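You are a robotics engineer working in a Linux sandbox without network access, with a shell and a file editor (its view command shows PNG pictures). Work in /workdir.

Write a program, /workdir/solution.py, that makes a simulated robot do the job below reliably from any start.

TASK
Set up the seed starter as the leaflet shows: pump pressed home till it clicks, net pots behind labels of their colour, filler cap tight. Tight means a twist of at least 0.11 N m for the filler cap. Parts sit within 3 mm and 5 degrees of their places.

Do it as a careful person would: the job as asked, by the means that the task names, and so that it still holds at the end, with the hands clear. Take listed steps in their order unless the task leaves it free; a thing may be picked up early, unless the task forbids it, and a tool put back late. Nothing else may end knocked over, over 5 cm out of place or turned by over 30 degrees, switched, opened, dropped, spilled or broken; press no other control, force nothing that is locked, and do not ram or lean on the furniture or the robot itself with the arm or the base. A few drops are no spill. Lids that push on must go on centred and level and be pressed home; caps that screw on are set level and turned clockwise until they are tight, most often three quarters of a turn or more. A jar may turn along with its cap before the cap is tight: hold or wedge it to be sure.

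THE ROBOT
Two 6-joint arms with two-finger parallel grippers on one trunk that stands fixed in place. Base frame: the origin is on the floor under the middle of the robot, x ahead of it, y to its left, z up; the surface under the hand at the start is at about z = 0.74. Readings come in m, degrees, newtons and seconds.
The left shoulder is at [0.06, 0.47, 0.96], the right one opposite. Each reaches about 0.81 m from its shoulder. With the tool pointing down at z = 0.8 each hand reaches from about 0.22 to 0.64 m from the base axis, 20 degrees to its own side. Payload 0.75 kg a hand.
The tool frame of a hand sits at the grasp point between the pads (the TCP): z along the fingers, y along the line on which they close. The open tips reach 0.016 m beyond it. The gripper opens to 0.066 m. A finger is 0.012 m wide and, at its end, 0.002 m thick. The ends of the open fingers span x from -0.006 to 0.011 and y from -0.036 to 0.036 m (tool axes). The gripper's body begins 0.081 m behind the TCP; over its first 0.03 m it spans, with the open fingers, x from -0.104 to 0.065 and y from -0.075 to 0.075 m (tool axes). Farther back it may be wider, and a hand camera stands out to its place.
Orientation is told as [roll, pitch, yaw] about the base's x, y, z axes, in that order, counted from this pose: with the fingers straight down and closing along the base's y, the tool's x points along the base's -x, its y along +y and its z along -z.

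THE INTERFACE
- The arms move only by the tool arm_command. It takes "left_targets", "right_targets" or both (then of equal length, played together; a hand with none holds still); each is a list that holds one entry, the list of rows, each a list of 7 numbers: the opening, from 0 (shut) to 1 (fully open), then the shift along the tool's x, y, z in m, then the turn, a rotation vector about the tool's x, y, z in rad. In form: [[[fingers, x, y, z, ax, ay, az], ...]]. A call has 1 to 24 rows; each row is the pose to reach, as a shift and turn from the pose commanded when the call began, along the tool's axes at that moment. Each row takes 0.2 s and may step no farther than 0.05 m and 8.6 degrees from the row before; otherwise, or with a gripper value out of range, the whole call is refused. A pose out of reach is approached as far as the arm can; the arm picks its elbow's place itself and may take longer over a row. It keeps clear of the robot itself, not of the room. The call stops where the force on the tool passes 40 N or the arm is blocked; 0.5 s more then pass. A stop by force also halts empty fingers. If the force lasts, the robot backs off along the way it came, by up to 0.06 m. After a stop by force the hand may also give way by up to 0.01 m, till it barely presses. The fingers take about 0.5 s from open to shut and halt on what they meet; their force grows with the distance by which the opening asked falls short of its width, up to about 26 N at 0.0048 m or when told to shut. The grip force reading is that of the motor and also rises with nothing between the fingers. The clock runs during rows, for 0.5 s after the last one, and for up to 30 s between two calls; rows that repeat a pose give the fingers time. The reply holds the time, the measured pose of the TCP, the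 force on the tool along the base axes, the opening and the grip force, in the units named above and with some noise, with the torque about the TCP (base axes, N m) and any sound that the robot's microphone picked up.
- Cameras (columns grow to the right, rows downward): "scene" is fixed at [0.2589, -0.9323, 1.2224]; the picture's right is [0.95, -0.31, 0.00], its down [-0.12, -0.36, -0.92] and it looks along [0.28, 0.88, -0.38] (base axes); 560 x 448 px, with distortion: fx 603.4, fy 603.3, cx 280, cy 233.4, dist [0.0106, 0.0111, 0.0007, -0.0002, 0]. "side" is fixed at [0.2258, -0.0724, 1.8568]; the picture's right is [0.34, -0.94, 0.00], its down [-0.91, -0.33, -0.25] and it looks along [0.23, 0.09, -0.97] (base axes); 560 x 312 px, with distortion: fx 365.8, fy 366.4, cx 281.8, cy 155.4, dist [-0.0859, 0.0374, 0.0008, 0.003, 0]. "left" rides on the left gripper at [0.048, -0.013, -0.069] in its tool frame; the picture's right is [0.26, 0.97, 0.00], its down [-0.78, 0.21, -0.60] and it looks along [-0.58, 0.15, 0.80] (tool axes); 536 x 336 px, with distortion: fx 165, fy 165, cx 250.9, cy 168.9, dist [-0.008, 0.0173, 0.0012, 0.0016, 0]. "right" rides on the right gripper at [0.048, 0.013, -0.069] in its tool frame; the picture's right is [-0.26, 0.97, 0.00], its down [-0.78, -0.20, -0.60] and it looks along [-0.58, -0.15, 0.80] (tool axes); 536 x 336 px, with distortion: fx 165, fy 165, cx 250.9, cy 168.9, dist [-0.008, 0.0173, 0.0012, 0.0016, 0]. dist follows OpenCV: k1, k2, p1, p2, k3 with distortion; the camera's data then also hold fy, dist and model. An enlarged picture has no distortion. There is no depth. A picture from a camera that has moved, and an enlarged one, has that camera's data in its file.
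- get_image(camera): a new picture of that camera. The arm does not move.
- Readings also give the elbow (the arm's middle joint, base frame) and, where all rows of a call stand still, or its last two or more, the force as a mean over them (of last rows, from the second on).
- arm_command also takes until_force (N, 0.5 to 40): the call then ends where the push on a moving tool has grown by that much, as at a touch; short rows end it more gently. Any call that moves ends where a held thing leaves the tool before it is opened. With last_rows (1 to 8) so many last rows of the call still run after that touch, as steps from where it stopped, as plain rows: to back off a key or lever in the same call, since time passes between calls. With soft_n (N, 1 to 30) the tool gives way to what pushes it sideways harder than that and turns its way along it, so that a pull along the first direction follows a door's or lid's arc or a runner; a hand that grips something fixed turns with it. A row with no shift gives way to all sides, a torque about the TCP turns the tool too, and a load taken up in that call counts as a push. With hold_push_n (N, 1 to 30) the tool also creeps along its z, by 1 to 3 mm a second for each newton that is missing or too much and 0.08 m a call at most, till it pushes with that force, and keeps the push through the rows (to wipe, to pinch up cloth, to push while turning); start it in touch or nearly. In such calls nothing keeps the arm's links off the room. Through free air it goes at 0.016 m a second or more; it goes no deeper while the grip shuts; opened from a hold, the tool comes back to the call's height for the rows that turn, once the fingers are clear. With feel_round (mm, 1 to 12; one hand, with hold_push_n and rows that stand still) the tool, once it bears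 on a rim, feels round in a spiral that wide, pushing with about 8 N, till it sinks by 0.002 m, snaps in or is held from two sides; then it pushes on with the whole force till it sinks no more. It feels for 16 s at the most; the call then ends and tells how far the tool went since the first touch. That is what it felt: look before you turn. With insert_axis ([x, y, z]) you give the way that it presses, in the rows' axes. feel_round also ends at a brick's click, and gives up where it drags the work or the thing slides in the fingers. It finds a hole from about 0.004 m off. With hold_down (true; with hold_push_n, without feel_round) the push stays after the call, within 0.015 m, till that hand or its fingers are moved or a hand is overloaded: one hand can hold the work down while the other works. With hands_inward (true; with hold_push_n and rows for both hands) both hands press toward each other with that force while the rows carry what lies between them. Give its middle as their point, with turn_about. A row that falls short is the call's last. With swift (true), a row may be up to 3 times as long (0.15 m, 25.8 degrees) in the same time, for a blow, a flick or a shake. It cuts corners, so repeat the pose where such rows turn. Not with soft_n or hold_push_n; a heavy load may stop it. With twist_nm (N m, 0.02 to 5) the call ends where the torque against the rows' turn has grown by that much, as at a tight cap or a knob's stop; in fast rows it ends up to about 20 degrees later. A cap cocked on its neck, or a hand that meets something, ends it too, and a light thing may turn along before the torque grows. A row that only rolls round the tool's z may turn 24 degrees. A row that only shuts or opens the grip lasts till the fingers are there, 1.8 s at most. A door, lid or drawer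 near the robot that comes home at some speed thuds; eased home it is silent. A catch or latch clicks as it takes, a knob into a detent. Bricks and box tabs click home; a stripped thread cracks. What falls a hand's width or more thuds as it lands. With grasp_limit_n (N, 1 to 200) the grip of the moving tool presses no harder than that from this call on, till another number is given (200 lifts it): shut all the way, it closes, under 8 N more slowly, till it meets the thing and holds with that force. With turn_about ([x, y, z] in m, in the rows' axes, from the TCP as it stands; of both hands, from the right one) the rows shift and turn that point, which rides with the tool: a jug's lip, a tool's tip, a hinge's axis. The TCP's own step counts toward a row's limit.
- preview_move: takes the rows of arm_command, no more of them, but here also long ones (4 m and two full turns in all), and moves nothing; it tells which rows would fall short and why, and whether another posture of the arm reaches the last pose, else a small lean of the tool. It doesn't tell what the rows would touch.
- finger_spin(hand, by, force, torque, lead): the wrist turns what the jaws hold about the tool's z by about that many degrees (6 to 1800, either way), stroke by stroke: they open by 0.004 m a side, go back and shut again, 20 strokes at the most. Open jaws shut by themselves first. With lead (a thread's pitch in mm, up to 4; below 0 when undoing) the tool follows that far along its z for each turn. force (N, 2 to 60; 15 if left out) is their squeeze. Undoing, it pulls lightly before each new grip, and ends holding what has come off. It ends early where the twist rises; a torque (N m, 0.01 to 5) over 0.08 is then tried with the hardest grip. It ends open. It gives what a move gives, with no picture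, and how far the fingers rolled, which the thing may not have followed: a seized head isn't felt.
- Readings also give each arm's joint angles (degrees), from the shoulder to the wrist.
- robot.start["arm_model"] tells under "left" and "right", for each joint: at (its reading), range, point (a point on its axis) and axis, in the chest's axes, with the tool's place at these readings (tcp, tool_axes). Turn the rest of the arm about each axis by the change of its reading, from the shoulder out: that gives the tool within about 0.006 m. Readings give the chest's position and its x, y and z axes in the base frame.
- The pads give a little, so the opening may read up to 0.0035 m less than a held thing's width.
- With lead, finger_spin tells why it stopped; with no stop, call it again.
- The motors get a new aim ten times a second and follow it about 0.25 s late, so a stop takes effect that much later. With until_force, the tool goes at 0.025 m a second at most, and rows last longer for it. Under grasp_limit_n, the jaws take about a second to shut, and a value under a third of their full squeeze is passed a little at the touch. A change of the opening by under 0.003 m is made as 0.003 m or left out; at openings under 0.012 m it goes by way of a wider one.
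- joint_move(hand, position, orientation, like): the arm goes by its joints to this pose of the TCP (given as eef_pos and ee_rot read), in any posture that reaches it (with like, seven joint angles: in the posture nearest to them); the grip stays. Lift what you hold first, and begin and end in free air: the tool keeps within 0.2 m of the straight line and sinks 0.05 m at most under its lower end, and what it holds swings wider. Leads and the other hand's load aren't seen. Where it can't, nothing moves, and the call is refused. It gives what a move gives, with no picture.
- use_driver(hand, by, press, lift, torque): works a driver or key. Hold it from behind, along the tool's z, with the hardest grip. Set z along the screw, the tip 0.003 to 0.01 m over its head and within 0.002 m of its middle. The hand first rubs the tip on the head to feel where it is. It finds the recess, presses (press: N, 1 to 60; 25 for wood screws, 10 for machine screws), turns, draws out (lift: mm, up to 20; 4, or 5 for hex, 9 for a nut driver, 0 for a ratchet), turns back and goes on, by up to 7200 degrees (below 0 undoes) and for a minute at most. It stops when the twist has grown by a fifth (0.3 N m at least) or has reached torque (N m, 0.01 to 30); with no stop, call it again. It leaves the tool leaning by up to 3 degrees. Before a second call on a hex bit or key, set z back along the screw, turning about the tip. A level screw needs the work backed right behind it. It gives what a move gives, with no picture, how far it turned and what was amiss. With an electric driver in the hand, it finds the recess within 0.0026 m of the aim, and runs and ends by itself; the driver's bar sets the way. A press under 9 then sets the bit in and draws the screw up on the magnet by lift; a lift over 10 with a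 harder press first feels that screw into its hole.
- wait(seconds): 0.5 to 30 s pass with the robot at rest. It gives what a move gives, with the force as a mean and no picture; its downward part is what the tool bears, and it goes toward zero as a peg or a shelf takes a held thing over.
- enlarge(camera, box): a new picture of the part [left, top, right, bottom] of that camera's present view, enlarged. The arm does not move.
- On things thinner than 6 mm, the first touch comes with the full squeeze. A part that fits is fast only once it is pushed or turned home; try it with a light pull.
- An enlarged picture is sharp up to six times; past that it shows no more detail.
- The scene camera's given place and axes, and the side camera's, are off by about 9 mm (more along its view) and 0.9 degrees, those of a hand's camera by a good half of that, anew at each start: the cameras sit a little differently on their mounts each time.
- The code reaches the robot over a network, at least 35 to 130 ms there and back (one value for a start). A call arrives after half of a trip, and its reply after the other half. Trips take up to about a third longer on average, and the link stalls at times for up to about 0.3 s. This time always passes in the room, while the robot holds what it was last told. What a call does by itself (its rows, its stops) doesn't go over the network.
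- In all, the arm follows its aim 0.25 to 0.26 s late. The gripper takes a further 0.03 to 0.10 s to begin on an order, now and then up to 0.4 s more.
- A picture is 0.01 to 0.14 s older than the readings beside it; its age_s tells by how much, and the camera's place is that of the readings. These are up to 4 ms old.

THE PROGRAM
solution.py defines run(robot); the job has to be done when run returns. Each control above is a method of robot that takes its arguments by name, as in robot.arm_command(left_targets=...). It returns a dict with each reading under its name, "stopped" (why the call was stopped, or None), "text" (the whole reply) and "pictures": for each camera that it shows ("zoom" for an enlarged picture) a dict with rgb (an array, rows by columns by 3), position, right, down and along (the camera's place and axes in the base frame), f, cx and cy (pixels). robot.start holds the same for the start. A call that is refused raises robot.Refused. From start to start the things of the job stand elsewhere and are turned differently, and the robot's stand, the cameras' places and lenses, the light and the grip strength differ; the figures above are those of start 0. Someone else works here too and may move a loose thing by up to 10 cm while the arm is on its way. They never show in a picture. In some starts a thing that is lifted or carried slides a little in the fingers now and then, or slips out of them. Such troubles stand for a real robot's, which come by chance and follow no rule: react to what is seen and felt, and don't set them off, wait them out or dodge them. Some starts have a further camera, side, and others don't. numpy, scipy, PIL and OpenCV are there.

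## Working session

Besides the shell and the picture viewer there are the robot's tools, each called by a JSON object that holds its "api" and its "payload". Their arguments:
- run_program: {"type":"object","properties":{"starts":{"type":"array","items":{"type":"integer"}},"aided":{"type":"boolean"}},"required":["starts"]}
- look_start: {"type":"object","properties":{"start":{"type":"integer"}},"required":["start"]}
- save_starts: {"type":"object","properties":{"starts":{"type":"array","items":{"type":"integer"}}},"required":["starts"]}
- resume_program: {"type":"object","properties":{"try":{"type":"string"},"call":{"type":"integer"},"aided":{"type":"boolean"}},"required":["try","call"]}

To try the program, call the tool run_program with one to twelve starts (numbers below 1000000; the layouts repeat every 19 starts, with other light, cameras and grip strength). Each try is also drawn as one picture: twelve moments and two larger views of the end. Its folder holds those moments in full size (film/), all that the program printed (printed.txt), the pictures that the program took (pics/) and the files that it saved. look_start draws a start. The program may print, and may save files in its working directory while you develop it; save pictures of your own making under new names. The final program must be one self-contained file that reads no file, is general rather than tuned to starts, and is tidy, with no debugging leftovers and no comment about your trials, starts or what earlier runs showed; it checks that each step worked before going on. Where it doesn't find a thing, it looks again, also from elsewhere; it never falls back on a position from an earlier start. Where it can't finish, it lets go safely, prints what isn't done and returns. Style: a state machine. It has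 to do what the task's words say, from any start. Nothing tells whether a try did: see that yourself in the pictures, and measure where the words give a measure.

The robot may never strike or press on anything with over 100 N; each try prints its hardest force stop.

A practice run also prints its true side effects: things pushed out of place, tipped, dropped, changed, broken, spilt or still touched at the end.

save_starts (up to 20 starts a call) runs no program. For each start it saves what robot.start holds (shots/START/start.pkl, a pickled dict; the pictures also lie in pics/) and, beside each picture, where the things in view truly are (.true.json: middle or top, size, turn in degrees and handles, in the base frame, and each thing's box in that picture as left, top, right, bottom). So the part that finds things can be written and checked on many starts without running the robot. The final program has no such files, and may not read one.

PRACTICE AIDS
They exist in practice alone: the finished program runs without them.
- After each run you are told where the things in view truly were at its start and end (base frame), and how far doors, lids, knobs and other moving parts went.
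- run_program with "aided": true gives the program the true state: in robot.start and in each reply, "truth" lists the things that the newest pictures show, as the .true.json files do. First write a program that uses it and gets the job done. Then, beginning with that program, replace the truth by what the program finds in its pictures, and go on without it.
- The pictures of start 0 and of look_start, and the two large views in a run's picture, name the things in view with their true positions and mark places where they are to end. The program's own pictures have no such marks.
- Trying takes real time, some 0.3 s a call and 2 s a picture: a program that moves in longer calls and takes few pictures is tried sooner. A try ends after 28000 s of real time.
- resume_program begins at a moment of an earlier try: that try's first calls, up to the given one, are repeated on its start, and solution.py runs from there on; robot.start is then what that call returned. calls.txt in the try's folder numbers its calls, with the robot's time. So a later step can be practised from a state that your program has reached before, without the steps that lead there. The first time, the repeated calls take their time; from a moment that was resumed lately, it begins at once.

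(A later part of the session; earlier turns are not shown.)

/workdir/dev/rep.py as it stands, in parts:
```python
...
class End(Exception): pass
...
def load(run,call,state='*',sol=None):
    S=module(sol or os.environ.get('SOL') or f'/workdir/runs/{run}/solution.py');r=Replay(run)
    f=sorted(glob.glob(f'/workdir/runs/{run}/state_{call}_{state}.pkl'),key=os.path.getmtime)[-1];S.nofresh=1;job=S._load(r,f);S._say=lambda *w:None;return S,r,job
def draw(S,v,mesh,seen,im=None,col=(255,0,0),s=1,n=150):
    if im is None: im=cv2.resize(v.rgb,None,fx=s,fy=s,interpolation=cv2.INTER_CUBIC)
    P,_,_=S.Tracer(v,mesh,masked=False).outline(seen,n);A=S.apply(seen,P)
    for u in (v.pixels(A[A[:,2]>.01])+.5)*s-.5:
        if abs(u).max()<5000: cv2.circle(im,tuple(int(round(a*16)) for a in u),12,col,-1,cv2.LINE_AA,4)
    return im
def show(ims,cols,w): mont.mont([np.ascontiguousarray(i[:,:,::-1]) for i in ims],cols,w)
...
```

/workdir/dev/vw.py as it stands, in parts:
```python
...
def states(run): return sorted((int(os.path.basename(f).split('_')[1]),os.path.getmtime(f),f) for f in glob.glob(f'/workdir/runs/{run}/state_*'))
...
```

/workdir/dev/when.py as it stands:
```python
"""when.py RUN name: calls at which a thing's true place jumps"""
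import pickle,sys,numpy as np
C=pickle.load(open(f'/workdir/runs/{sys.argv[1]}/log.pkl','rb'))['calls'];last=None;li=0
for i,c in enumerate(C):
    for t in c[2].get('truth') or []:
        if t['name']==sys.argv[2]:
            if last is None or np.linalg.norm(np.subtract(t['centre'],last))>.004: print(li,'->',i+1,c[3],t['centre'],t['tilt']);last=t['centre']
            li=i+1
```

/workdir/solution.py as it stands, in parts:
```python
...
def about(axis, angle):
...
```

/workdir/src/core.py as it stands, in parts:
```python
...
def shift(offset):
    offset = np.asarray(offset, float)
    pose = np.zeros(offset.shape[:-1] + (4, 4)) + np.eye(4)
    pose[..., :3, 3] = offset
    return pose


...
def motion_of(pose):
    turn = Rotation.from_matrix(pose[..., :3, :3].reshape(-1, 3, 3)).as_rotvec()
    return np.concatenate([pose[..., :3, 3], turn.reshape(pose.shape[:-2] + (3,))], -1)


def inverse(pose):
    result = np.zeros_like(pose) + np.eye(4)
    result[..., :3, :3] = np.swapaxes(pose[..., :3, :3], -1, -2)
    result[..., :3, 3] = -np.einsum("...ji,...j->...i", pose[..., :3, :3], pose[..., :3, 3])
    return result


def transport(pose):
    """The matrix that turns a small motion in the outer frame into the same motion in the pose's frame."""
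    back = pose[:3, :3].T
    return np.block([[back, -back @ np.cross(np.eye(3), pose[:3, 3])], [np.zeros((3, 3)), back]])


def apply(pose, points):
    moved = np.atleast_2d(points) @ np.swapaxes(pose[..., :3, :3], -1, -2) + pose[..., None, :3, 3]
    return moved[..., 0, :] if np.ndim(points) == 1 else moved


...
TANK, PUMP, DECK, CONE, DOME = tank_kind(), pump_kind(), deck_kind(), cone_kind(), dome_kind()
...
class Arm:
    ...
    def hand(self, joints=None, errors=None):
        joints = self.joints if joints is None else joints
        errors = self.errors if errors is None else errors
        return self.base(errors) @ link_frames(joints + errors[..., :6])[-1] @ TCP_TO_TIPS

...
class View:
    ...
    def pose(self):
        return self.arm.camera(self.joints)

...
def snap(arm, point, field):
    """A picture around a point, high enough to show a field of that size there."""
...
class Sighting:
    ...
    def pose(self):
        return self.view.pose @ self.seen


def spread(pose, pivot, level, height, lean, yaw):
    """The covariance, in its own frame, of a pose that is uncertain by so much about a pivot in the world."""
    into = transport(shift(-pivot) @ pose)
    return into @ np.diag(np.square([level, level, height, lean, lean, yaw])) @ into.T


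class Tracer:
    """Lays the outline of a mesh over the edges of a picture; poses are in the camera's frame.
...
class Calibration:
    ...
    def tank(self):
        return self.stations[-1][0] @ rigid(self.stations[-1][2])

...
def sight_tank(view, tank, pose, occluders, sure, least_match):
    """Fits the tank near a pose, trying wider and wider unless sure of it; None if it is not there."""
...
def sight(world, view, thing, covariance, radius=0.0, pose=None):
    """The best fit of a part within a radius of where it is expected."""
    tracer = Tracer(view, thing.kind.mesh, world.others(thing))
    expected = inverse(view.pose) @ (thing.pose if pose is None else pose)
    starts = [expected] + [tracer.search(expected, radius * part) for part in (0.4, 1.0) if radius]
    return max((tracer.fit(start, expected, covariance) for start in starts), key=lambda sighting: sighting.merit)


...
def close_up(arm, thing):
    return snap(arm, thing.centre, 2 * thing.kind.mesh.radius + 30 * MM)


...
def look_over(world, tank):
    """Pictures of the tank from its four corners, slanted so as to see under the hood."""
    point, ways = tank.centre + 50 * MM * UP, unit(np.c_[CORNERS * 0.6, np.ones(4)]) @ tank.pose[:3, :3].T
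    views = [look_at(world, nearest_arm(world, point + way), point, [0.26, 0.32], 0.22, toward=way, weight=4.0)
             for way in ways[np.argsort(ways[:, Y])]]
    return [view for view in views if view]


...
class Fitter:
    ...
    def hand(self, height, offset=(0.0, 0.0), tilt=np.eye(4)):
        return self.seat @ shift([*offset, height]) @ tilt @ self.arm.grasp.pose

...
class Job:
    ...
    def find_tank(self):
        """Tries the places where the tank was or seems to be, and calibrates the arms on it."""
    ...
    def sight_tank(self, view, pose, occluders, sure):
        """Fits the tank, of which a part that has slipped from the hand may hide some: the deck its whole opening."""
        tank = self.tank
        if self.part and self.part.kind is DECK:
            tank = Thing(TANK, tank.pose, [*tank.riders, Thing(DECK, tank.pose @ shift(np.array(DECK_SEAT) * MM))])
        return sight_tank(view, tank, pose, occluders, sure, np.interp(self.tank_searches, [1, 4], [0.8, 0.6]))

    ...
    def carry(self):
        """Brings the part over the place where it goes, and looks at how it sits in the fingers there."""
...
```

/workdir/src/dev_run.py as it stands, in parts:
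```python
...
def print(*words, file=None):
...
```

```bash
cd /workdir/dev; cat > w20.py <<'E'
import rep,sys,numpy as np,cv2
run,call=sys.argv[1],int(sys.argv[2])
S,r,job=rep.load(run,call,'find_tank')
log=[]
fit=S.Tracer.fit
def f(self,*a,**k):
    g=fit(self,*a,**k)
    if self.mesh is S.TANK.mesh: log.append((r.count,g))
    return g
S.Tracer.fit=f
try: print(job.find_tank())
except Exception as e: print('T',e)
ims=[]
for c in sorted({c for c,_ in log}):
    G=[g for k,g in log if k==c];b=max(G,key=lambda g:g.merit)
    print(c,[(round(float(g.match),2),round(float(g.share),2)) for g in G], (b.pose[:3,3]*1000).round(0))
    ims.append(rep.draw(S,b.view,S.TANK.mesh,b.seen))
rep.show(ims[:4],2,500)
E
./L w20.py 028_start174 865
```

```text
T the tank was not found
868 [(0.8, 0.18), (0.79, 0.18), (0.79, 0.17), (0.17, 0.17), (0.79, 0.18), (0.27, 0.15), (0.44, 0.15), (0.04, 0.19), (0.73, 0.17), (0.83, 0.15), (0.72, 0.16), (0.81, 0.15), (0.8, 0.14), (0.83, 0.15)] [298. -30. 747.]
871 [(0.01, 0.19), (0.73, 0.17), (0.83, 0.14), (0.37, 0.16), (0.79, 0.15), (0.81, 0.14), (0.74, 0.16), (0.86, 0.18), (0.81, 0.17), (0.82, 0.18), (0.15, 0.17), (0.81, 0.18), (0.3, 0.15), (0.27, 0.15)] [307.  -6. 742.]
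874 [(-0.09, 0.09), (0.54, 0.08), (0.16, 0.1), (0.52, 0.09), (0.66, 0.12), (0.64, 0.13), (0.72, 0.13), (0.0, 0.11), (0.03, 0.14), (0.01, 0.11), (0.04, 0.05), (0.37, 0.18), (0.42, 0.14), (0.19, 0.18)] [325. -19. 708.]
877 [(0.11, 0.18), (0.19, 0.15), (0.11, 0.16), (0.07, 0.14), (0.7, 0.18), (0.65, 0.18), (0.67, 0.17), (0.31, 0.15), (0.48, 0.15), (0.32, 0.15), (0.27, 0.16), (0.25, 0.15), (0.24, 0.18), (0.58, 0.17)] [303.  -4. 749.]
880 [(0.11, 0.2), (0.08, 0.22), (0.11, 0.18), (0.06, 0.23), (0.29, 0.3), (0.24, 0.29), (0.12, 0.19), (0.08, 0.16), (0.25, 0.16), (0.09, 0.17), (0.03, 0.2), (0.61, 0.14), (0.27, 0.19), (0.11, 0.16)] [239. -17. 764.]
```

```bash
cd /workdir/dev; cat > w21.py <<'E'
import rep,sys,numpy as np,cv2,glob,os,vw
cv2.setNumThreads(1)
ims=[]
for run in sys.argv[1:]:
    c=[c for c,_,f in vw.states(run) if f.endswith('inspect.pkl')]
    for call in c[:3]:
        S,r,job=rep.load(run,call,'inspect')
        if not job.slots[-1].thing: continue
        try: views=S.look_over(job.world,job.tank)
        except rep.End: print('end');continue
        for v in views:
            g=S.sight_tank(v,job.tank,job.tank.pose@S.shift([.01,.01,0]),[],False,0.8)
            g2=S.sight(job.world,v,job.tank,S.spread(job.tank.pose,job.tank.centre,.002,.002,.01,.01))
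            print(run,call,'%.2f %.2f'%(g2.match,g2.share),g and ((g.pose[:3,3]-job.tank.pose[:3,3])*1000).round(1))
            if len(ims)<4: ims.append(rep.draw(S,v,S.TANK.mesh,g2.seen))
rep.show(ims[:4],2,500)
E
./L w21.py 028_start174 028_start179 028_start183 028_start188
```

```text
028_start174 802 0.83 0.27 None
028_start174 802 0.92 0.19 None
028_start174 802 0.85 0.25 None
028_start174 802 0.90 0.17 None
028_start179 784 0.89 0.17 None
028_start179 784 0.86 0.29 None
028_start179 784 0.91 0.16 None
028_start179 784 0.82 0.30 None
028_start183 823 0.81 0.28 None
028_start183 823 0.90 0.16 None
028_start183 823 0.80 0.22 None
028_start183 823 0.94 0.13 None
028_start188 937 0.90 0.14 None
028_start188 937 0.86 0.30 [-0.   0.3 -0.2]
028_start188 937 0.85 0.15 None
028_start188 937 0.77 0.29 None
```

View /workdir/tmp/x.png

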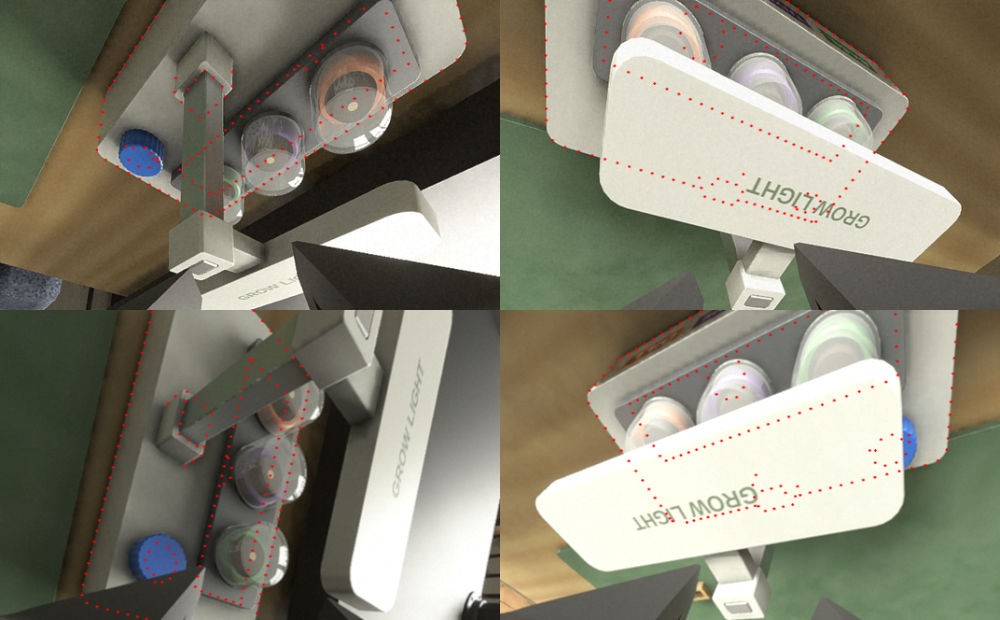

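```bash
cd /workdir; dev/tw 028_start173 680 712 170 | head -70; dev/tw 028_start173 985 1003 200 | grep -v "sight #" | head; python3 dev/when.py 028_start173 'lamp hood' | head -20
```

```text
#688 t994 secure lamp post 
#692 t998 check lamp post 
     sight #694 lamp post m0.81 s0.74 t0.99 [-0.8  0.5 -1.7] [-1.8  0.  -0.5]
     sight #694 lamp post m0.81 s0.73 t0.99 [-0.9 -0.3 -0. ] [ 0.  -0.1 -0.8]
     TRUE lamp post [ -1.  43. 133.] yaw 0 tilt 0 | believed [  0.3  43.1 133. ]
#694 t999 next_part lamp post 
#694 t999 plan lamp hood 
#694 t999 pick lamp hood right lean 10 w22 cost 1.4
     sight #698 lamp hood m0.82 s0.51 t1.00 [0.6 1.5 2.3] [-0.4  0.3  0.1]
     sight #698 lamp hood m0.59 s0.45 t0.91 [1.  0.1 1.8] [ 1.3 -0.2 -1.8]
     sight #703 lamp hood m0.75 s0.33 t0.99 [-0.6  0.1 -0.5] [ 0.5 -0.1 -0.3]
     grasp True [ 1.  -0.   0.7] [-0.4 -0.1  0.4] w 21.7
#704 t1014 plan lamp hood 
#704 t1014 carry lamp hood right lean 9 w22 cost 1.1
     sight #709 lamp hood m0.45 s0.34 t1.00 [-0.3 -1.1 -5. ] [ 0.2  0.1 -0.3]
     sight #709 lamp hood m0.47 s0.34 t1.00 [-0.2 -0.9 -6.7] [ 0.  -0.7  0. ]
     sight #709 lamp hood m0.46 s0.35 t1.00 [-0.2  1.7 -5.5] [-5.4 -0.1 -0.9]
     sight #709 lamp hood m0.41 s0.36 t1.00 [-0.  -2.4 -4.2] [ 8.3 -0.7  0.2]
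     sight #709 lamp hood m0.43 s0.34 t1.00 [-0.2  0.6 -3.1] [ 3.5 -0.1 -0.4]
     sight #709 lamp hood m0.34 s0.35 t1.00 [-0.1 -3.7 -3.8] [-5.6 -0.4  0.4]
     sight #709 lamp hood m0.37 s0.34 t1.00 [-0.4  4.8 -2.1] [-0.3 -0.4  0.3]
     sight #709 lamp hood m0.22 s0.43 t1.00 [ 0.9 -4.9 -8.4] [11.9 -2.2  2. ]
     sight #709 lamp hood m0.19 s0.50 t0.99 [-0.2  2.  -6.2] [ 2.1 -0.9  0.6]
     sight #709 lamp hood m0.19 s0.48 t0.92 [-0.2  6.8  3.7] [-0.   0.1 -0.2]
     sight #709 lamp hood m0.23 s0.53 t0.99 [-0.3 -3.4 -3.8] [1.1 1.6 0.8]
     sight #709 lamp hood m0.11 s0.40 t0.83 [-0.2  8.8  5.6] [-2.7  0.4  0.3]
     grasp False [0. 0. 0.] [0. 0. 0.] w 21.7
  TROUBLE carry: the lamp hood is not seen in the fingers
#709 t1022 recover lamp hood 
#710 t1025 survey_table lamp hood 
#991 t1456 next_part lamp hood 
#991 t1456 plan lamp hood 
#991 t1456 carry lamp hood right lean 9 w22 cost 1.1
     grasp False [0. 0. 0.] [0. 0. 0.] w 21.7
  TROUBLE carry: the lamp hood is not seen in the fingers
#997 t1473 recover lamp hood 
#998 t1476 survey_table lamp hood 
  TROUBLE survey_table: the right arm was stopped on its way: stopped in row 7 (right hand): the held thing left the tool; the commanded pose is now the measured one
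0 -> 1 wake [0.615, -0.337, 0.759] 0
703 -> 704 pick lamp hood [0.616, -0.336, 0.784] 0
704 -> 705 carry lamp hood [0.33, -0.017, 1.03] 10
705 -> 706 carry lamp hood [0.311, -0.007, 0.964] 4
709 -> 710 recover lamp hood [0.312, -0.008, 0.984] 4
710 -> 711 survey_table lamp hood [0.359, -0.397, 1.099] 6
711 -> 712 survey_table lamp hood [0.341, -0.421, 1.096] 7
737 -> 738 survey_table lamp hood [0.251, -0.328, 1.015] 10
740 -> 741 survey_table lamp hood [0.387, -0.33, 0.964] 10
743 -> 744 survey_table lamp hood [0.516, -0.331, 0.963] 10
746 -> 747 survey_table lamp hood [0.599, -0.33, 0.955] 6
749 -> 750 survey_table lamp hood [0.539, -0.127, 0.988] 15
752 -> 753 survey_table lamp hood [0.477, -0.099, 0.964] 4
755 -> 756 survey_table lamp hood [0.387, -0.068, 0.967] 10
758 -> 759 survey_table lamp hood [0.253, -0.067, 1.018] 10
761 -> 762 find_tank lamp hood [0.338, -0.421, 1.094] 7
800 -> 801 carry lamp hood [0.338, -0.043, 0.987] 4
801 -> 802 carry lamp hood [0.308, -0.007, 0.964] 4
805 -> 806 recover lamp hood [0.309, -0.006, 0.984] 4
806 -> 807 survey_table lamp hood [0.357, -0.396, 1.099] 6
```

```bash
cd /workdir/dev; grep -n "^#" ../runs/028_start173/trace.txt | awk -F: '{print $2}' | awk '{s=substr($1,2)+0; if (s>=670 && s<=1200) print}' | cut -c1-110
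```

```text
#670 t970 fit lamp post 
#688 t994 secure lamp post 
#692 t998 check lamp post 
#694 t999 next_part lamp post 
#694 t999 plan lamp hood 
#694 t999 pick lamp hood right lean 10 w22 cost 1.4
#704 t1014 plan lamp hood 
#704 t1014 carry lamp hood right lean 9 w22 cost 1.1
#709 t1022 recover lamp hood 
#710 t1025 survey_table lamp hood 
#761 t1082 find_tank lamp hood 
#785 t1131 find_parts lamp hood 
#785 t1131 read_labels lamp hood 
#785 t1131 next_part lamp hood 
#785 t1131 inspect lamp hood 
#799 t1154 next_part lamp hood 
#799 t1154 plan lamp hood 
#799 t1154 carry lamp hood right lean 9 w22 cost 1.1
#805 t1172 recover lamp hood 
#806 t1175 survey_table lamp hood 
#857 t1231 find_tank lamp hood 
#881 t1281 find_parts lamp hood 
#881 t1281 read_labels lamp hood 
#881 t1281 next_part lamp hood 
#881 t1281 inspect lamp hood 
#895 t1305 next_part lamp hood 
#895 t1305 plan lamp hood 
#895 t1305 carry lamp hood right lean 9 w22 cost 1.1
#901 t1324 recover lamp hood 
#902 t1327 survey_table lamp hood 
#953 t1383 find_tank lamp hood 
#977 t1432 find_parts lamp hood 
#977 t1432 read_labels lamp hood 
#977 t1432 next_part lamp hood 
#977 t1432 inspect lamp hood 
#991 t1456 next_part lamp hood 
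#991 t1456 plan lamp hood 
#991 t1456 carry lamp hood right lean 9 w22 cost 1.1
#997 t1473 recover lamp hood 
#998 t1476 survey_table lamp hood 
#1032 t1517 recover lamp hood 
#1034 t1519 survey_table lamp hood 
#1085 t1571 find_tank lamp hood 
#1129 t1661 find_parts lamp hood 
#1129 t1661 read_labels lamp hood 
#1129 t1661 next_part lamp hood 
#1129 t1661 inspect lamp hood 
#1143 t1690 next_part lamp hood 
#1143 t1690 plan lamp hood 
#1143 t1690 pick lamp hood right lean 10 w22 cost 1.5
#1154 t1715 plan lamp hood 
#1154 t1715 carry lamp hood right lean 10 w22 cost 1.1
#1159 t1723 fit lamp hood 
#1177 t1744 secure lamp hood 
#1181 t1749 check lamp hood 
#1183 t1750 next_part lamp hood 
#1183 t1750 inspect lamp hood 
#1198 t1778 recover lamp post 
#1198 t1778 survey_table lamp post 
```

```bash
cd /workdir/dev; ./L rep.py 028_start173 703 709 805 1159
```

```text
(no output)
```

View /workdir/tmp/x.png

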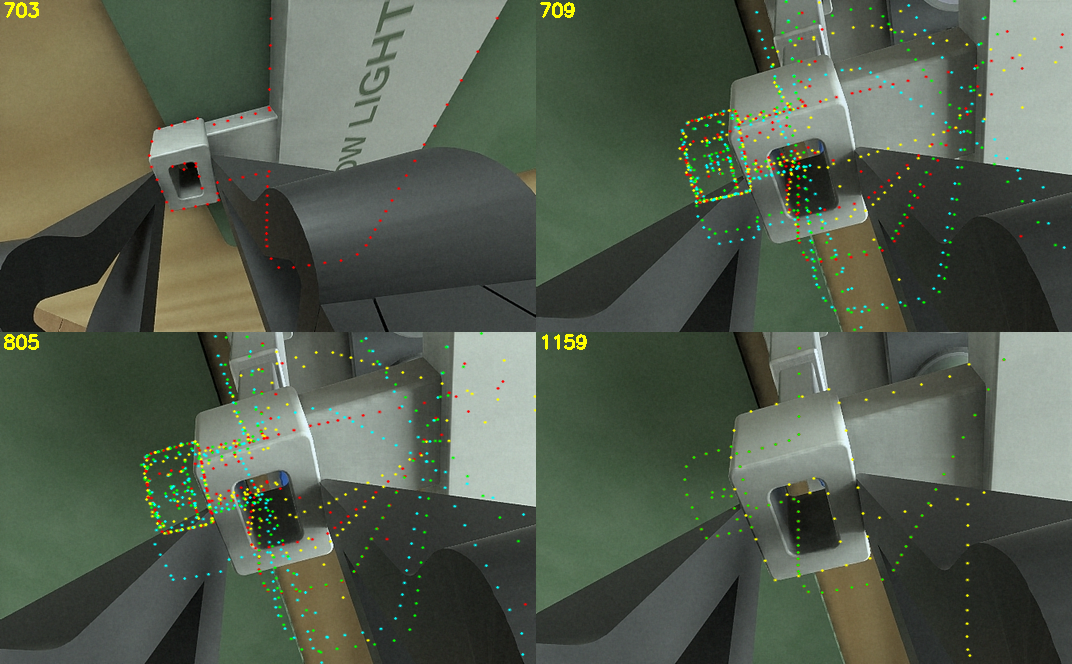

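```bash
cd /workdir/dev; cat > w22.py <<'E'
import rep,sys,numpy as np,cv2,vw,os
cv2.setNumThreads(1)
ims=[]
for run,call in [('028_start173',704),('028_start173',799),('028_start173',1154)]:
    S,r,job=rep.load(run,call,'carry')
    got=[]
    def mg(world,arm,closely=False):
        t=arm.held;v=[S.close_up(arm,t),S.snap(arm,t.pose[:3,3]+.01*S.UP,.07)]
        for view in v:
            hold=arm.hold;out=[]
            for play in (np.array([2,.6,2,1.2*17.45,3*17.45,1.2*17.45])*1e-3,np.array([.3,.3,.3,5,5,5])*1e-3):
                cov=S.transport(hold)@np.diag(play**2)@S.transport(hold).T
                for rad in (0,.005):
                    g=S.sight(world,view,t,cov,rad,arm.hand()@hold);out.append(g)
                    print(call,'%.2f %.2f'%(g.match,g.share),((S.apply(g.pose,t.kind.mesh.centre)-t.centre)*1e3).round(1),(S.motion_of(S.inverse(t.pose)@g.pose)*[1e3,1e3,1e3,57,57,57]).round(1))
            im=rep.draw(S,view,t.kind.mesh,out[1].seen);rep.draw(S,view,t.kind.mesh,out[2].seen,im,(0,255,0));ims.append(im)
        raise rep.End()
    S.measure_grasp=mg
    try: job.carry()
    except rep.End: pass
rep.show([ims[0],ims[1],ims[4],ims[5]],2,536)
E
./L w22.py
```

```text
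704 0.23 0.34 [-0.3 -1.  -1. ] [ 0.6 -0.2 -0.6  0.6 -0.1  0.6]
704 0.46 0.34 [-0.3 -1.1 -5.1] [ 1.3 -0.3 -5.1 -0.1  0.2 -0.3]
704 0.07 0.33 [-0.1  0.  -0. ] [-0.  -0.1 -0.   0.   0.  -0. ]
704 0.07 0.33 [-0.1  0.  -0. ] [-0.  -0.1 -0.   0.   0.  -0. ]
704 0.30 0.27 [-0.  -1.3 -0.9] [ 1.3  0.3  0.3  1.7 -1.1  0.3]
704 0.53 0.27 [-0.1 -0.9 -6.5] [ 0.9  0.  -6.1  0.6  0.1 -0.1]
704 0.08 0.25 [ 0.1 -0.   0. ] [ 0.   0.1  0.  -0.   0.   0. ]
704 0.15 0.26 [-0.2 -0.6 -0.3] [ 0.5 -0.2 -0.2  0.1 -0.   0.1]
799 0.21 0.34 [-0.7 -2.   1.8] [ 2.4 -1.   1.1 -1.1 -1.4 -0.2]
799 0.43 0.36 [-0.  -1.2 -5.7] [ 1.4  0.1 -5.1  0.8  0.1 -0.3]
799 0.03 0.33 [-0.1  0.1 -0. ] [-0.1 -0.1  0.   0.   0.  -0. ]
799 0.03 0.33 [-0.1  0.1 -0. ] [-0.  -0.1  0.   0.   0.  -0. ]
799 0.20 0.26 [-0.1 -0.3 -1.3] [ 0.2 -0.1 -1.1  0.3  1.1 -0.2]
799 0.49 0.28 [ 0.3 -1.1 -6.4] [ 1.3  0.5 -5.7  1.  -0.2 -0.2]
799 0.05 0.26 [-0.3 -0.1 -0.1] [ 0.1 -0.3 -0.1  0.  -0.  -0. ]
799 0.07 0.25 [ 0.  -0.5 -0.2] [ 0.4  0.  -0.2  0.1 -0.   0.1]
1154 0.37 0.34 [ 0.2  1.3 -3. ] [-1.8  0.4 -2.2  1.1  2.2 -0. ]
1154 0.68 0.34 [ 0.  -0.9 -5.1] [ 1.   0.3 -4.2  1.2 -0.1 -0. ]
1154 0.22 0.33 [-0.1  0.1  0. ] [-0.1 -0.1  0.   0.  -0.  -0.1]
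1154 0.22 0.33 [-0.1  0.1  0. ] [-0.1 -0.1  0.   0.  -0.  -0.1]
1154 0.33 0.25 [-0.1  0.5 -0.9] [-0.3 -0.1 -0.8  0.1 -0.4 -0.1]
1154 0.59 0.27 [ 0.1 -0.8 -4.8] [ 1.   0.1 -4.5  0.3 -0.5 -0. ]
1154 0.29 0.26 [-0.2  0.  -0. ] [-0.  -0.1 -0.   0.   0.  -0. ]
1154 0.30 0.26 [-0.2  0.  -0. ] [-0.  -0.2 -0.   0.   0.  -0. ]
```

View /workdir/tmp/x.png

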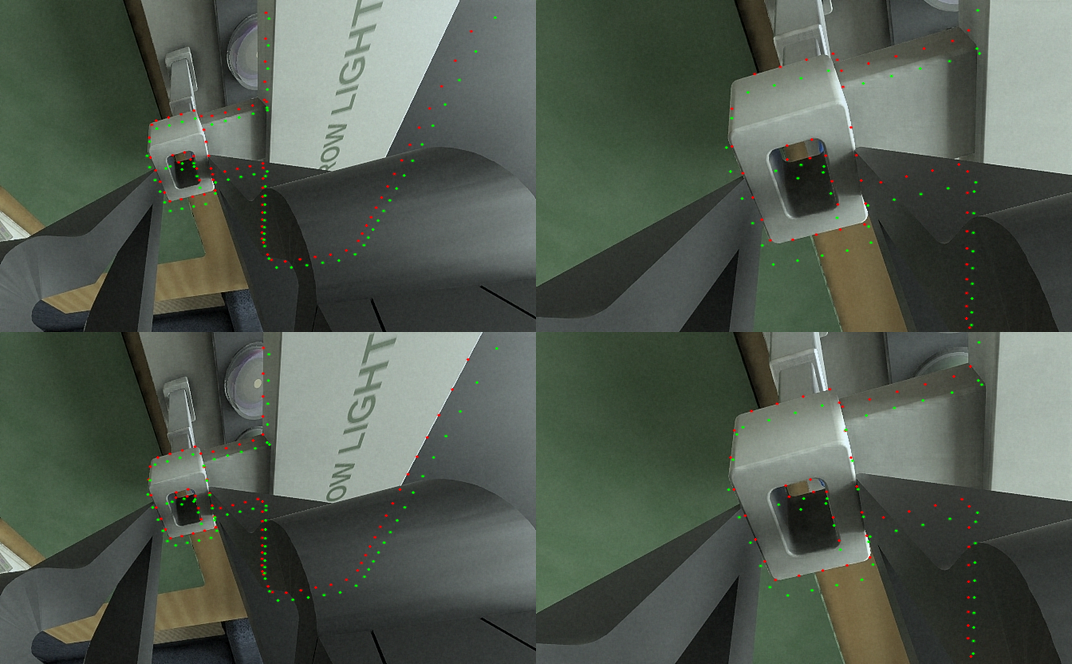

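```bash
cd /workdir; for r in runs/02[2378]_*; do awk -v R=${r#runs/} '/^#/{st=$0} /grasp/{ if (st ~ /carry lamp hood/) print R, substr(st,1,60), prev, "|", $0 } /sight/{ if (first!=st){first=st; prev=$5" "$6} }' $r/trace.txt; done | sed 's/  */ /g; s/carry lamp hood//; s/_start/ /' | cut -c1-150
```

```text
022 43 #724 t1004  right lean 10 w22 cost 1.0 m0.70 s0.38 | grasp True [ 0.1 -0.2 -0.1] [-0.1 -0.2 0.2] w 21.8
022 48 #822 t1217  right lean 9 w22 cost 1.1 m0.60 s0.39 | grasp True [ 0.4 -0.1 2.5] [ 1.1 -0.3 0.2] w 21.8
022 50 #806 t1126  right lean 31 w22 cost 11.7 m0.91 s0.42 | grasp True [ 0.1 -0.1 0.3] [-0.1 -0.2 0. ] w 22.0
022 50 #826 t1156  right lean 9 w22 cost 0.8 m0.75 s0.37 | grasp True [ 0.2 0. -0.1] [ 0. -0.2 0.1] w 21.7
022 51 #835 t1211  right lean 20 w28 cost 13.2 m0.92 s0.47 | grasp True [-0.1 -0.4 0.4] [ 0.2 -0.2 0.1] w 27.9
022 51 #855 t1236  right lean 9 w22 cost 1.0 m0.69 s0.39 | grasp True [ 0.1 -0.1 -0.1] [ 0.1 -0.1 0.3] w 21.8
022 54 #885 t1326  right lean 0 w22 cost 1.1 m0.73 s0.48 | grasp True [-0.1 -0. 0.6] [ 0.3 0. -0. ] w 21.7
022 55 #767 t1140  right lean 9 w22 cost 11.1 m0.70 s0.35 | grasp True [ 0.1 0. -0.6] [ 0.4 0.1 -0.2] w 22.0
022 55 #788 t1170  right lean 10 w22 cost 0.7 m0.72 s0.40 | grasp True [ 0.1 0. -0.1] [-0.3 0.2 0.1] w 22.0
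023 57 #954 t1378  right lean 10 w22 cost 0.9 m0.77 s0.43 | grasp True [1. 0. 6.5] [ 2.3 0.3 -0.5] w 21.9
023 58 #681 t1004  right lean 19 w22 cost 0.9 m0.69 s0.40 | grasp True [ 0.2 0.2 -0.2] [ 0.1 0.1 -0. ] w 21.9
023 58 #755 t1111  right lean 19 w22 cost 0.9 m0.65 s0.40 | grasp True [-0. -0. -0.] [ 0.3 -0.1 -0. ] w 21.9
023 59 #872 t1267  right lean 9 w22 cost 1.5 m0.73 s0.38 | grasp True [ 0.1 0.2 -0.2] [ 0.1 0. -0. ] w 22.0
023 61 #715 t992  right lean 9 w22 cost 11.1 m0.85 s0.38 | grasp True [-0. -0.3 0.5] [-0.4 -0.5 0.4] w 21.9
023 66 #761 t1060  right lean 9 w22 cost 1.2 m0.78 s0.46 | grasp True [-0.3 -0.2 0.7] [ 0.2 -0.1 0.2] w 21.8
023 68 #892 t1245  right lean 20 w28 cost 13.3 m0.93 s0.43 | grasp True [-0. -0.2 0.3] [ 0.3 -0.2 -0. ] w 27.8
023 68 #911 t1269  right lean 9 w22 cost 1.1 m0.67 s0.35 | grasp True [ 0.1 -0.1 -0.1] [ 0.1 -0.5 0.3] w 21.8
027 136 #940 t1419  right lean 31 w22 cost 1.7 m0.70 s0.35 | grasp True [0.1 0. 0.1] [ 0. -0.1 0.1] w 22.1
027 152 #919 t1369  right lean 9 w22 cost 0.9 m0.69 s0.36 | grasp True [-0. 0.1 0.4] [-0.4 0.2 -0. ] w 21.8
027 153 #952 t1360  right lean 9 w22 cost 1.1 m0.70 s0.37 | grasp True [-0. -0. 0.1] [-0.1 -0.3 0.2] w 21.8
027 157 #764 t1093  right lean 10 w22 cost 1.0 m0.69 s0.37 | grasp True [-0. -0.1 0. ] [-0.2 -0.1 0.2] w 21.8
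027 162 #1148 t1734  right lean 9 w22 cost 1.6 m0.67 s0.36 | grasp True [1.8 0.1 5.1] [ 1.9 0.3 -0.3] w 22.0
027 165 #712 t1013  right lean 10 w24 cost 15.2 m0.90 s0.36 | grasp True [ 0.2 -0.1 -0.2] [-0.1 0.2 -0. ] w 23.2
027 165 #832 t1194  right lean 59 w24 cost 21.9 m0.62 s0.66 | grasp True [-0.2 -0.3 -0. ] [-0.9 1.1 -0.4] w 27.0
027 165 #860 t1253  right lean 20 w22 cost 12.0 m0.90 s0.40 | grasp True [ 0.3 0. -0.2] [ 0.3 0.1 -0.1] w 22.0
027 165 #890 t1295  right lean 9 w22 cost 1.1 m0.64 s0.37 | grasp True [ 0.1 0.4 -0.1] [ 0.1 -0.1 -0.4] w 22.0
027 168 #855 t1259  right lean 0 w22 cost 1.1 m0.74 s0.46 | grasp True [-0.1 0. 0.6] [0.3 0.3 0. ] w 21.8
028 173 #704 t1014  right lean 9 w22 cost 1.1 m0.45 s0.34 | grasp False [0. 0. 0.] [0. 0. 0.] w 21.7
028 173 #799 t1154  right lean 9 w22 cost 1.1 m0.42 s0.36 | grasp False [0. 0. 0.] [0. 0. 0.] w 21.7
028 173 #895 t1305  right lean 9 w22 cost 1.1 m0.49 s0.34 | grasp False [0. 0. 0.] [0. 0. 0.] w 21.7
028 173 #991 t1456  right lean 9 w22 cost 1.1 m0.47 s0.34 | grasp False [0. 0. 0.] [0. 0. 0.] w 21.7
028 173 #1154 t1715  right lean 10 w22 cost 1.1 m0.68 s0.34 | grasp True [1.6 0.1 4.3] [ 1.2 0.3 -0.1] w 21.7
028 174 #774 t1160  right lean 31 w22 cost 1.8 m0.64 s0.35 | grasp True [ 0.1 0.3 -0.1] [-0. 0.1 -0. ] w 22.2
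028 179 #757 t1109  right lean 32 w22 cost 1.9 m0.73 s0.42 | grasp True [ 0.1 0. -0.1] [-0.3 0.1 0.1] w 22.1
028 180 #1106 t1680  right lean 9 w22 cost 1.2 m0.68 s0.45 | grasp True [-1.1 0.4 1.8] [1.2 1. 1.5] w 21.8
028 182 #725 t1044  right lean 9 w24 cost 15.1 m0.92 s0.38 | grasp True [-0.1 -0.2 0.1] [ 0.2 -0.1 0.1] w 23.2
028 182 #754 t1086  right lean 10 w22 cost 1.1 m0.75 s0.38 | grasp True [ 0.1 0.1 -0.1] [ 0.1 -0. -0.1] w 21.8
028 183 #772 t1096  right lean 32 w22 cost 12.1 m0.67 s0.46 | grasp True [ 0.1 0.2 -0.3] [-0. 0.1 0.2] w 22.1
028 183 #794 t1130  right lean 10 w22 cost 0.9 m0.69 s0.39 | grasp True [-0. 0.2 0.3] [-0.1 -0. -0. ] w 21.8
028 184 #785 t1127  right lean 10 w24 cost 15.1 m0.91 s0.38 | grasp True [ 0.2 -0.1 -0.2] [-0.1 0.2 -0. ] w 23.2
028 184 #813 t1169  right lean 10 w22 cost 0.8 m0.74 s0.33 | grasp True [ 0.1 -0.2 -0.1] [ 0. -0.4 0.5] w 21.8
028 188 #911 t1383  right lean 10 w22 cost 4.0 m0.67 s0.37 | grasp True [-0. -0.2 -0.1] [ 0.1 -0.3 0.7] w 21.8
```

```bash
cd /workdir/dev; cat > w23.py <<'E'
import rep,sys,numpy as np,cv2,vw,os
cv2.setNumThreads(1)
ims=[]
for run,call in [('028_start173',704),('028_start173',1154),('027_start162',1148),('028_start180',1106),('028_start174',774),('028_start188',911),('027_start153',952)]:
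    S,r,job=rep.load(run,call,'carry',sol='/workdir/solution.py')
    def mg(world,arm,closely=False):
        t=arm.held;view=S.close_up(arm,t);res=[]
        for dz,a in [(0,0),(3,2),(5,4),(8,7),(11,10)]:
            hold=arm.hold@S.shift([0,0,-dz*1e-3])@S.about(0,a*S.DEG)
            play=np.array([2,.6,2,1.2*17.45,3*17.45,1.2*17.45])*1e-3
            cov=S.transport(hold)@np.diag(play**2)@S.transport(hold).T
            g=S.sight(world,view,t,cov,.005,arm.hand()@hold);res.append(g)
            print(run[-3:],call,dz,a,'%.2f %.2f %5.1f'%(g.match,g.share,g.merit),(S.motion_of(S.inverse(t.pose)@g.pose)*[1e3,1e3,1e3,57,57,57]).round(1))
        b=max(res,key=lambda g:g.merit);ims.append(rep.draw(S,view,t.kind.mesh,b.seen))
        raise rep.End()
    S.measure_grasp=mg
    try: job.carry()
    except rep.End: pass
rep.show(ims[:4],2,536)
E
./L w23.py
```

```text
173 704 0 0 0.46 0.34  -2.2 [ 1.3 -0.3 -5.1 -0.1  0.2 -0.3]
173 704 3 2 0.66 0.36   8.3 [ 0.8  1.2 -6.6  3.8 -0.4  0.3]
173 704 5 4 0.66 0.36   8.9 [ 0.9  1.2 -6.2  4.1 -0.4  0.4]
173 704 8 7 0.37 0.35  -6.4 [ 0.9  0.6 -6.4  7.2 -0.3  0.1]
173 704 11 10 0.25 0.41 -15.4 [-0.2 -0.7 -9.1  9.7 -0.5  0.2]
173 1154 0 0 0.68 0.34   8.9 [ 1.   0.3 -4.2  1.2 -0.1 -0. ]
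173 1154 3 2 0.67 0.34   8.1 [ 1.   0.2 -4.2  1.3 -0.3  0.1]
173 1154 5 4 0.66 0.34   8.1 [ 1.1  0.  -4.1  1.5 -0.9  0.6]
173 1154 8 7 0.36 0.34  -6.9 [ 1.1 -0.7 -5.   6.3 -1.  -0. ]
173 1154 11 10 0.19 0.40 -17.6 [-0.4  0.4 -7.2 10.4 -0.6  0.4]
162 1148 0 0 0.67 0.36   8.8 [ 0.9  0.5 -5.3  1.9 -0.3  0.1]
162 1148 3 2 0.67 0.36   9.1 [ 0.9  0.4 -5.3  2.  -0.3  0.1]
162 1148 5 4 0.63 0.36   6.5 [ 1.2  0.3 -5.1  2.2 -0.7  0.5]
162 1148 8 7 0.31 0.37  -8.9 [ 1.1 -0.4 -5.5  6.3 -0.6  0. ]
162 1148 11 10 0.14 0.42 -22.1 [-0.7  1.  -8.7 11.  -0.4  1.4]
180 1106 0 0 0.69 0.45  13.9 [ 0.2  0.3 -1.1 -1.1  0.8 -0.9]
180 1106 3 2 0.48 0.46  -1.4 [ 0.4  0.  -1.4  1.5  0.1 -0.2]
180 1106 5 4 0.44 0.47  -4.3 [ 0.6 -0.3 -1.9  2.5  0.6 -0.1]
180 1106 8 7 0.37 0.48 -10.2 [ 0.9 -1.6 -3.   4.9  0.4 -0. ]
180 1106 11 10 0.22 0.54 -25.7 [  2.4   0.2 -11.6  10.8  -1.    1. ]
174 774 0 0 0.64 0.35   6.2 [ 0.  -0.1 -0.1  0.   0.   0.1]
174 774 3 2 0.68 0.35   7.6 [ 0.2 -0.1  0.   0.1 -0.1  0.3]
174 774 5 4 0.29 0.42 -11.4 [-0.7  0.2 -1.   4.4 -0.   0.5]
174 774 8 7 0.20 0.49 -18.6 [ 1.9  0.2 -8.1  7.1  0.1 -1.2]
174 774 11 10 0.08 0.55 -28.4 [  1.5   1.5 -10.9  11.2  -0.8   0.7]
188 911 0 0 0.66 0.37   7.9 [-0.1  0.3  0.1  0.1  0.2 -0.4]
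188 911 3 2 0.36 0.42  -8.1 [-0.3  0.3 -4.3  1.1  2.5 -1.4]
188 911 5 4 0.36 0.42  -7.5 [-0.2  1.4 -1.   4.8 -1.   0.8]
188 911 8 7 0.14 0.46 -22.1 [-0.6  1.7 -7.5  9.  -0.7  0.1]
188 911 11 10 0.13 0.47 -24.6 [-3.9  0.1 -8.9  9.1  0.9 -1.6]
153 952 0 0 0.71 0.37  10.5 [ 0.1  0.1  0.2  0.1  0.2 -0.1]
153 952 3 2 0.69 0.36   9.6 [-0.  -0.1  0.1  0.1  0.1  0.1]
153 952 5 4 0.36 0.38  -7.5 [-0.1 -0.4 -0.1  2.8 -0.1 -0.2]
153 952 8 7 0.23 0.40 -15.9 [-3.1  0.7 -5.6  7.3  1.9 -0.5]
153 952 11 10 0.20 0.49 -20.9 [ -1.1   2.  -10.3  12.1  -0.8   0.7]
```

```bash
cd /workdir; cat src/m9_planning.py
```

```text
# ------------------------------------------------------------------------------ planning

STANDOFF = 55 * MM
LEAST_ROOM = 1.5 * MM
REGRASP_COST = 9.0
WORK_SPOTS = [(0.38, 0.27), (0.38, -0.27), (0.42, 0.0)]


@dataclass(eq=False)
class Berth:
    """A pose in which a part is picked up or put down.

    The part is free once it has risen by `rise`; the fingers open by `play` on each side.
    `toll` is the cost of leaving the part here for good. Only a berth on the tank has a `gap`,
    which is how far it lies above the part's seat.
    """
    pose: np.ndarray
    rise: float = 25 * MM
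    play: float = 8 * MM
    toll: float = np.inf
    gap: float = None
    cost: float = 0.0

    @property
    def snug(self):
        return self.gap is not None

    def opening(self, grip):
        return min(grip.width + 2 * self.play, WIDE_OPEN)


@dataclass(eq=False)
class Move:
    """The next thing to do with a part: an arm picks it up, or puts it down, with the part in this pose."""
    arm: Arm
    grip: Grip
    berth: Berth
    pose: np.ndarray
    cost: float


def reach_cost(arm, hands):
    """What it costs to hold the hand in each pose, leaving aside what is in its way."""
    return strain(arm.solve(hands)) + 1.2 * (np.pi - lean_of(hands)) ** 2


def access_cost(world, arm, thing, berth, grip, hands):
    """What it costs to reach each pose of the hand, with the ways to it and away from it."""
    ways = [hands @ shift(-UP * STANDOFF * part) for part in (0, 0.3, 0.6, 1)]
    joints = arm.solve(np.array(ways + [shift(UP * berth.rise * part) @ hands for part in (0.5, 1)]))
    cost = reach_cost(arm, hands) - strain(joints[0]).clip(0, 99) + strain(joints).max(0)
    cost[np.ptp(joints, axis=0).max(-1) > 40 * DEG] = np.inf
    usable = np.isfinite(cost)
    if usable.any():
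        rooms = world.rooms(arm, joints[:, usable], berth.opening(grip), (thing, *world.arms)).min(1)
        cost[usable] += np.where(rooms > LEAST_ROOM, 5 * np.exp(-rooms / (4 * MM)), np.inf).sum(0)
    return cost


def plan_move(world, thing, berths):
    """The first move of the cheapest way to take a part from the first berth to one where it may stay.

    The way may lead over other berths, to change the grip or the hand. Costs are first reckoned
    without obstacles, and made exact wherever the cheapest way passes. None if there is no way.
    """
    kind, holder = thing.kind, world.holder(thing)
    grips = kind.grips + ([holder.grasp] if holder else [])
    poses = np.array([berth.pose for berth in berths])[:, None] @ kind.twins
    hands = poses[:, None] @ np.array([grip.pose for grip in grips])[:, None]
    lowest = (hands[..., Z, :3] @ HAND_CORNERS.T).min(-1) + hands[..., Z, 3]
    extra = np.array([[berth.cost + (grip.cost if grip.fits or not berth.snug else np.inf) for grip in grips]
                      for berth in berths])[..., None]
    costs = np.stack([np.where(lowest > TABLE_TOP, reach_cost(arm, hands) + extra, np.inf) for arm in world.arms], 1)
    exact = np.zeros(costs.shape[:3], bool)
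    if holder:
        costs[0], exact[0] = np.inf, True
        costs[0, world.arms.index(holder), -1] = 0
    while True:
        total, way = cheapest_way(costs.min(-1), np.array([berth.toll for berth in berths]), bool(holder))
        if not np.isfinite(total):
            return None
        unchecked = [step for step in way if not exact[step]]
        if not unchecked:
            berth, arm, grip = step = way[1 if holder else 0]
            return Move(world.arms[arm], grips[grip], berths[berth], poses[berth, costs[step].argmin()], total)
        for berth, arm, grip in unchecked:
            exact[berth, arm, grip] = True
            costs[berth, arm, grip] = extra[berth, grip] + access_cost(
                world, world.arms[arm], thing, berths[berth], grips[grip], hands[berth, grip])


def cheapest_way(costs, tolls, held):
    """The least total cost over up to four carries, and the (berth, arm, grip) of each pick and put."""
    puts = costs.reshape(len(costs), -1).copy()
    picks = costs.copy()
    picks[1:, :, -1] += np.inf if held else 0
    picks, puts[0] = picks.reshape(puts.shape), np.inf
    reached, ways = np.r_[0, np.full(len(costs) - 1, np.inf)], [[]] * len(costs)
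    best = np.inf, []
    for _ in range(4):
        lifted = reached[:, None] + picks
        source, carried = lifted.argmin(0), lifted.min(0) + puts
        ways = [ways[source[hold]] + [(source[hold], hold), (berth, hold)] for berth, hold in enumerate(carried.argmin(1))]
        reached = carried.min(1)
        if (reached + tolls).min() < best[0]:
            best = (reached + tolls).min(), ways[(reached + tolls).argmin()]
        reached = reached + REGRASP_COST
    return best[0], [(berth, *divmod(hold, costs.shape[2])) for berth, hold in best[1]]


def free_berths(world, thing, keep_clear=(), toll=np.inf):
    """Level places with room around them where a part can be put down, for each way in which it can rest."""
    kind, floor = thing.kind, CELLS[::2, ::2] + (MAT_TOP + 6 * MM) * UP
    obstacles = world.obstacles((thing, TABLE, world.mat, *world.arms)) + world.doubts + list(keep_clear)
    room = np.min([obstacle.distance(floor) for obstacle in obstacles], 0) * world.table[::2, ::2]
    spots = floor[6:-20:4, 40:-40:4].reshape(-1, 3)
    spots[:, Z] = world.ground(spots)
    berths = []
    for rest in kind.rests:
        turns = full_turn(12) if abs(rest[Z, Z]) < 0.9 else full_turn(12)[:12 // kind.symmetry if kind.symmetry else 1]
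        for pose in about(Z, turns) @ rest:
            poses = shift(spots) @ pose
            clear = cell_values(room, apply(poses, kind.points)).min(1)
            costs = np.where((clear > 10 * MM) & world.rests_level(kind, poses, 6 * MM), 5 * np.exp(-clear / 0.015), np.inf)
            for home in WORK_SPOTS:
                ranks = costs + 10 * length(spots[:, :2] - home)
                for _ in range(1 if len(turns) > 6 else 3):
                    best = ranks.argmin()
                    if np.isfinite(ranks[best]):
                        berths.append(Berth(poses[best], toll=toll + 4 * (rest[Z, Z] < 0.9), cost=costs[best]))
                    ranks[length(spots - spots[best]) < 50 * MM] = np.inf
    return berths


def tank_goal(world, tank):
    """Where both hands reach the tank from above: level, in the middle and square to the robot."""
    across = np.c_[CELLS[:, 0, X], np.zeros((len(CELLS), 2))]
    edge = across[np.argmax(world.over_mat(across) > 0), X]
    x = min(0.31, edge - 82 * MM) if edge > 0.365 else max(0.31, edge + 72 * MM)
    return planar(x, 0, world.ground(np.array([x, 0, 0])), np.copysign(np.pi / 2, yaw_of(tank.pose)))


def plan_tank_way(world, tank):
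    """Poses along which the tank can slide to its goal, and the parts that stand in the way; or None."""
    goal = tank_goal(world, tank)
    outline = np.vstack([section(125, 64, 10, 10), block_points([block(120, 60, 0, 10, 10)], 15 * MM)])
    obstacles = world.obstacles((tank, *tank.riders, TABLE, world.mat, *world.arms))
    loose = np.array([obstacle in world.things and obstacle.kind is not POST for obstacle in obstacles])
    progress = np.linspace(0, 1, 41)
    best, least = None, np.inf
    for bend, aside, begin, span in grid([0, -0.03, 0.03, -0.06, 0.06], [0, -0.015, 0.015], [0.1, 0.25, 0.45], [0.3, 0.5]):
        places = tank.pose[:3, 3] + np.outer(progress, goal[:3, 3] + [0, aside, 0] - tank.pose[:3, 3])
        places[:, Y] += bend * np.sin(np.pi * progress)
        yaws = yaw_of(tank.pose) + wrap(yaw_of(goal) - yaw_of(tank.pose)) * np.clip((progress - begin) / span, 0, 1)
        way = planar(places[:, X], places[:, Y], world.ground(places), yaws)
        rooms = np.array([obstacle.distance(apply(way, outline)).min(1) for obstacle in obstacles])
        grazed = rooms.min(1) < np.minimum(18 * MM, rooms[:, 0] - 3 * MM)
        cost = (np.where(grazed, np.where(loose, 1, np.inf), 0.3 * np.exp(-rooms.min(1) / 0.02)).sum()
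                + 10 * abs(bend) + 25 * abs(aside) + 0.3 * begin - 0.2 * span)
        if cost < least:
            best, least = (way, [obstacle for obstacle, hit in zip(obstacles, grazed) if hit]), cost
    return best


def plan_pull(world, tank, way):
    """The arm and grip that take the tank farthest along its way, and the number of poses that they reach."""
    options, berth = [], Berth(tank.pose, rise=0.0)
    for arm in world.arms:
        for grip in TANK.grips:
            hands = way @ grip.pose
            first = access_cost(world, arm, tank, berth, grip, hands[:1])[0]
            if np.isfinite(first):
                joints = arm.solve(hands)
                costs = np.maximum(reach_cost(arm, hands), strain(arm.solve(hands @ shift(-UP * STANDOFF))))
                fine = (costs < 6) & (world.room(arm, joints, grip.width, (tank, *tank.riders, *world.arms)) > 8 * MM)
                fine[1:] &= np.abs(np.diff(joints, axis=0)).max(1) < 15 * DEG
                count = np.append(fine, False).argmin()
                if count > 4:
                    cost = first + costs[:count].mean() + grip.cost + 15 * (1 - count / len(way)) + 4 * (count < len(way))
                    options.append((Move(arm, grip, berth, tank.pose, cost), count))
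    return min(options, key=lambda option: option[0].cost, default=None)
```

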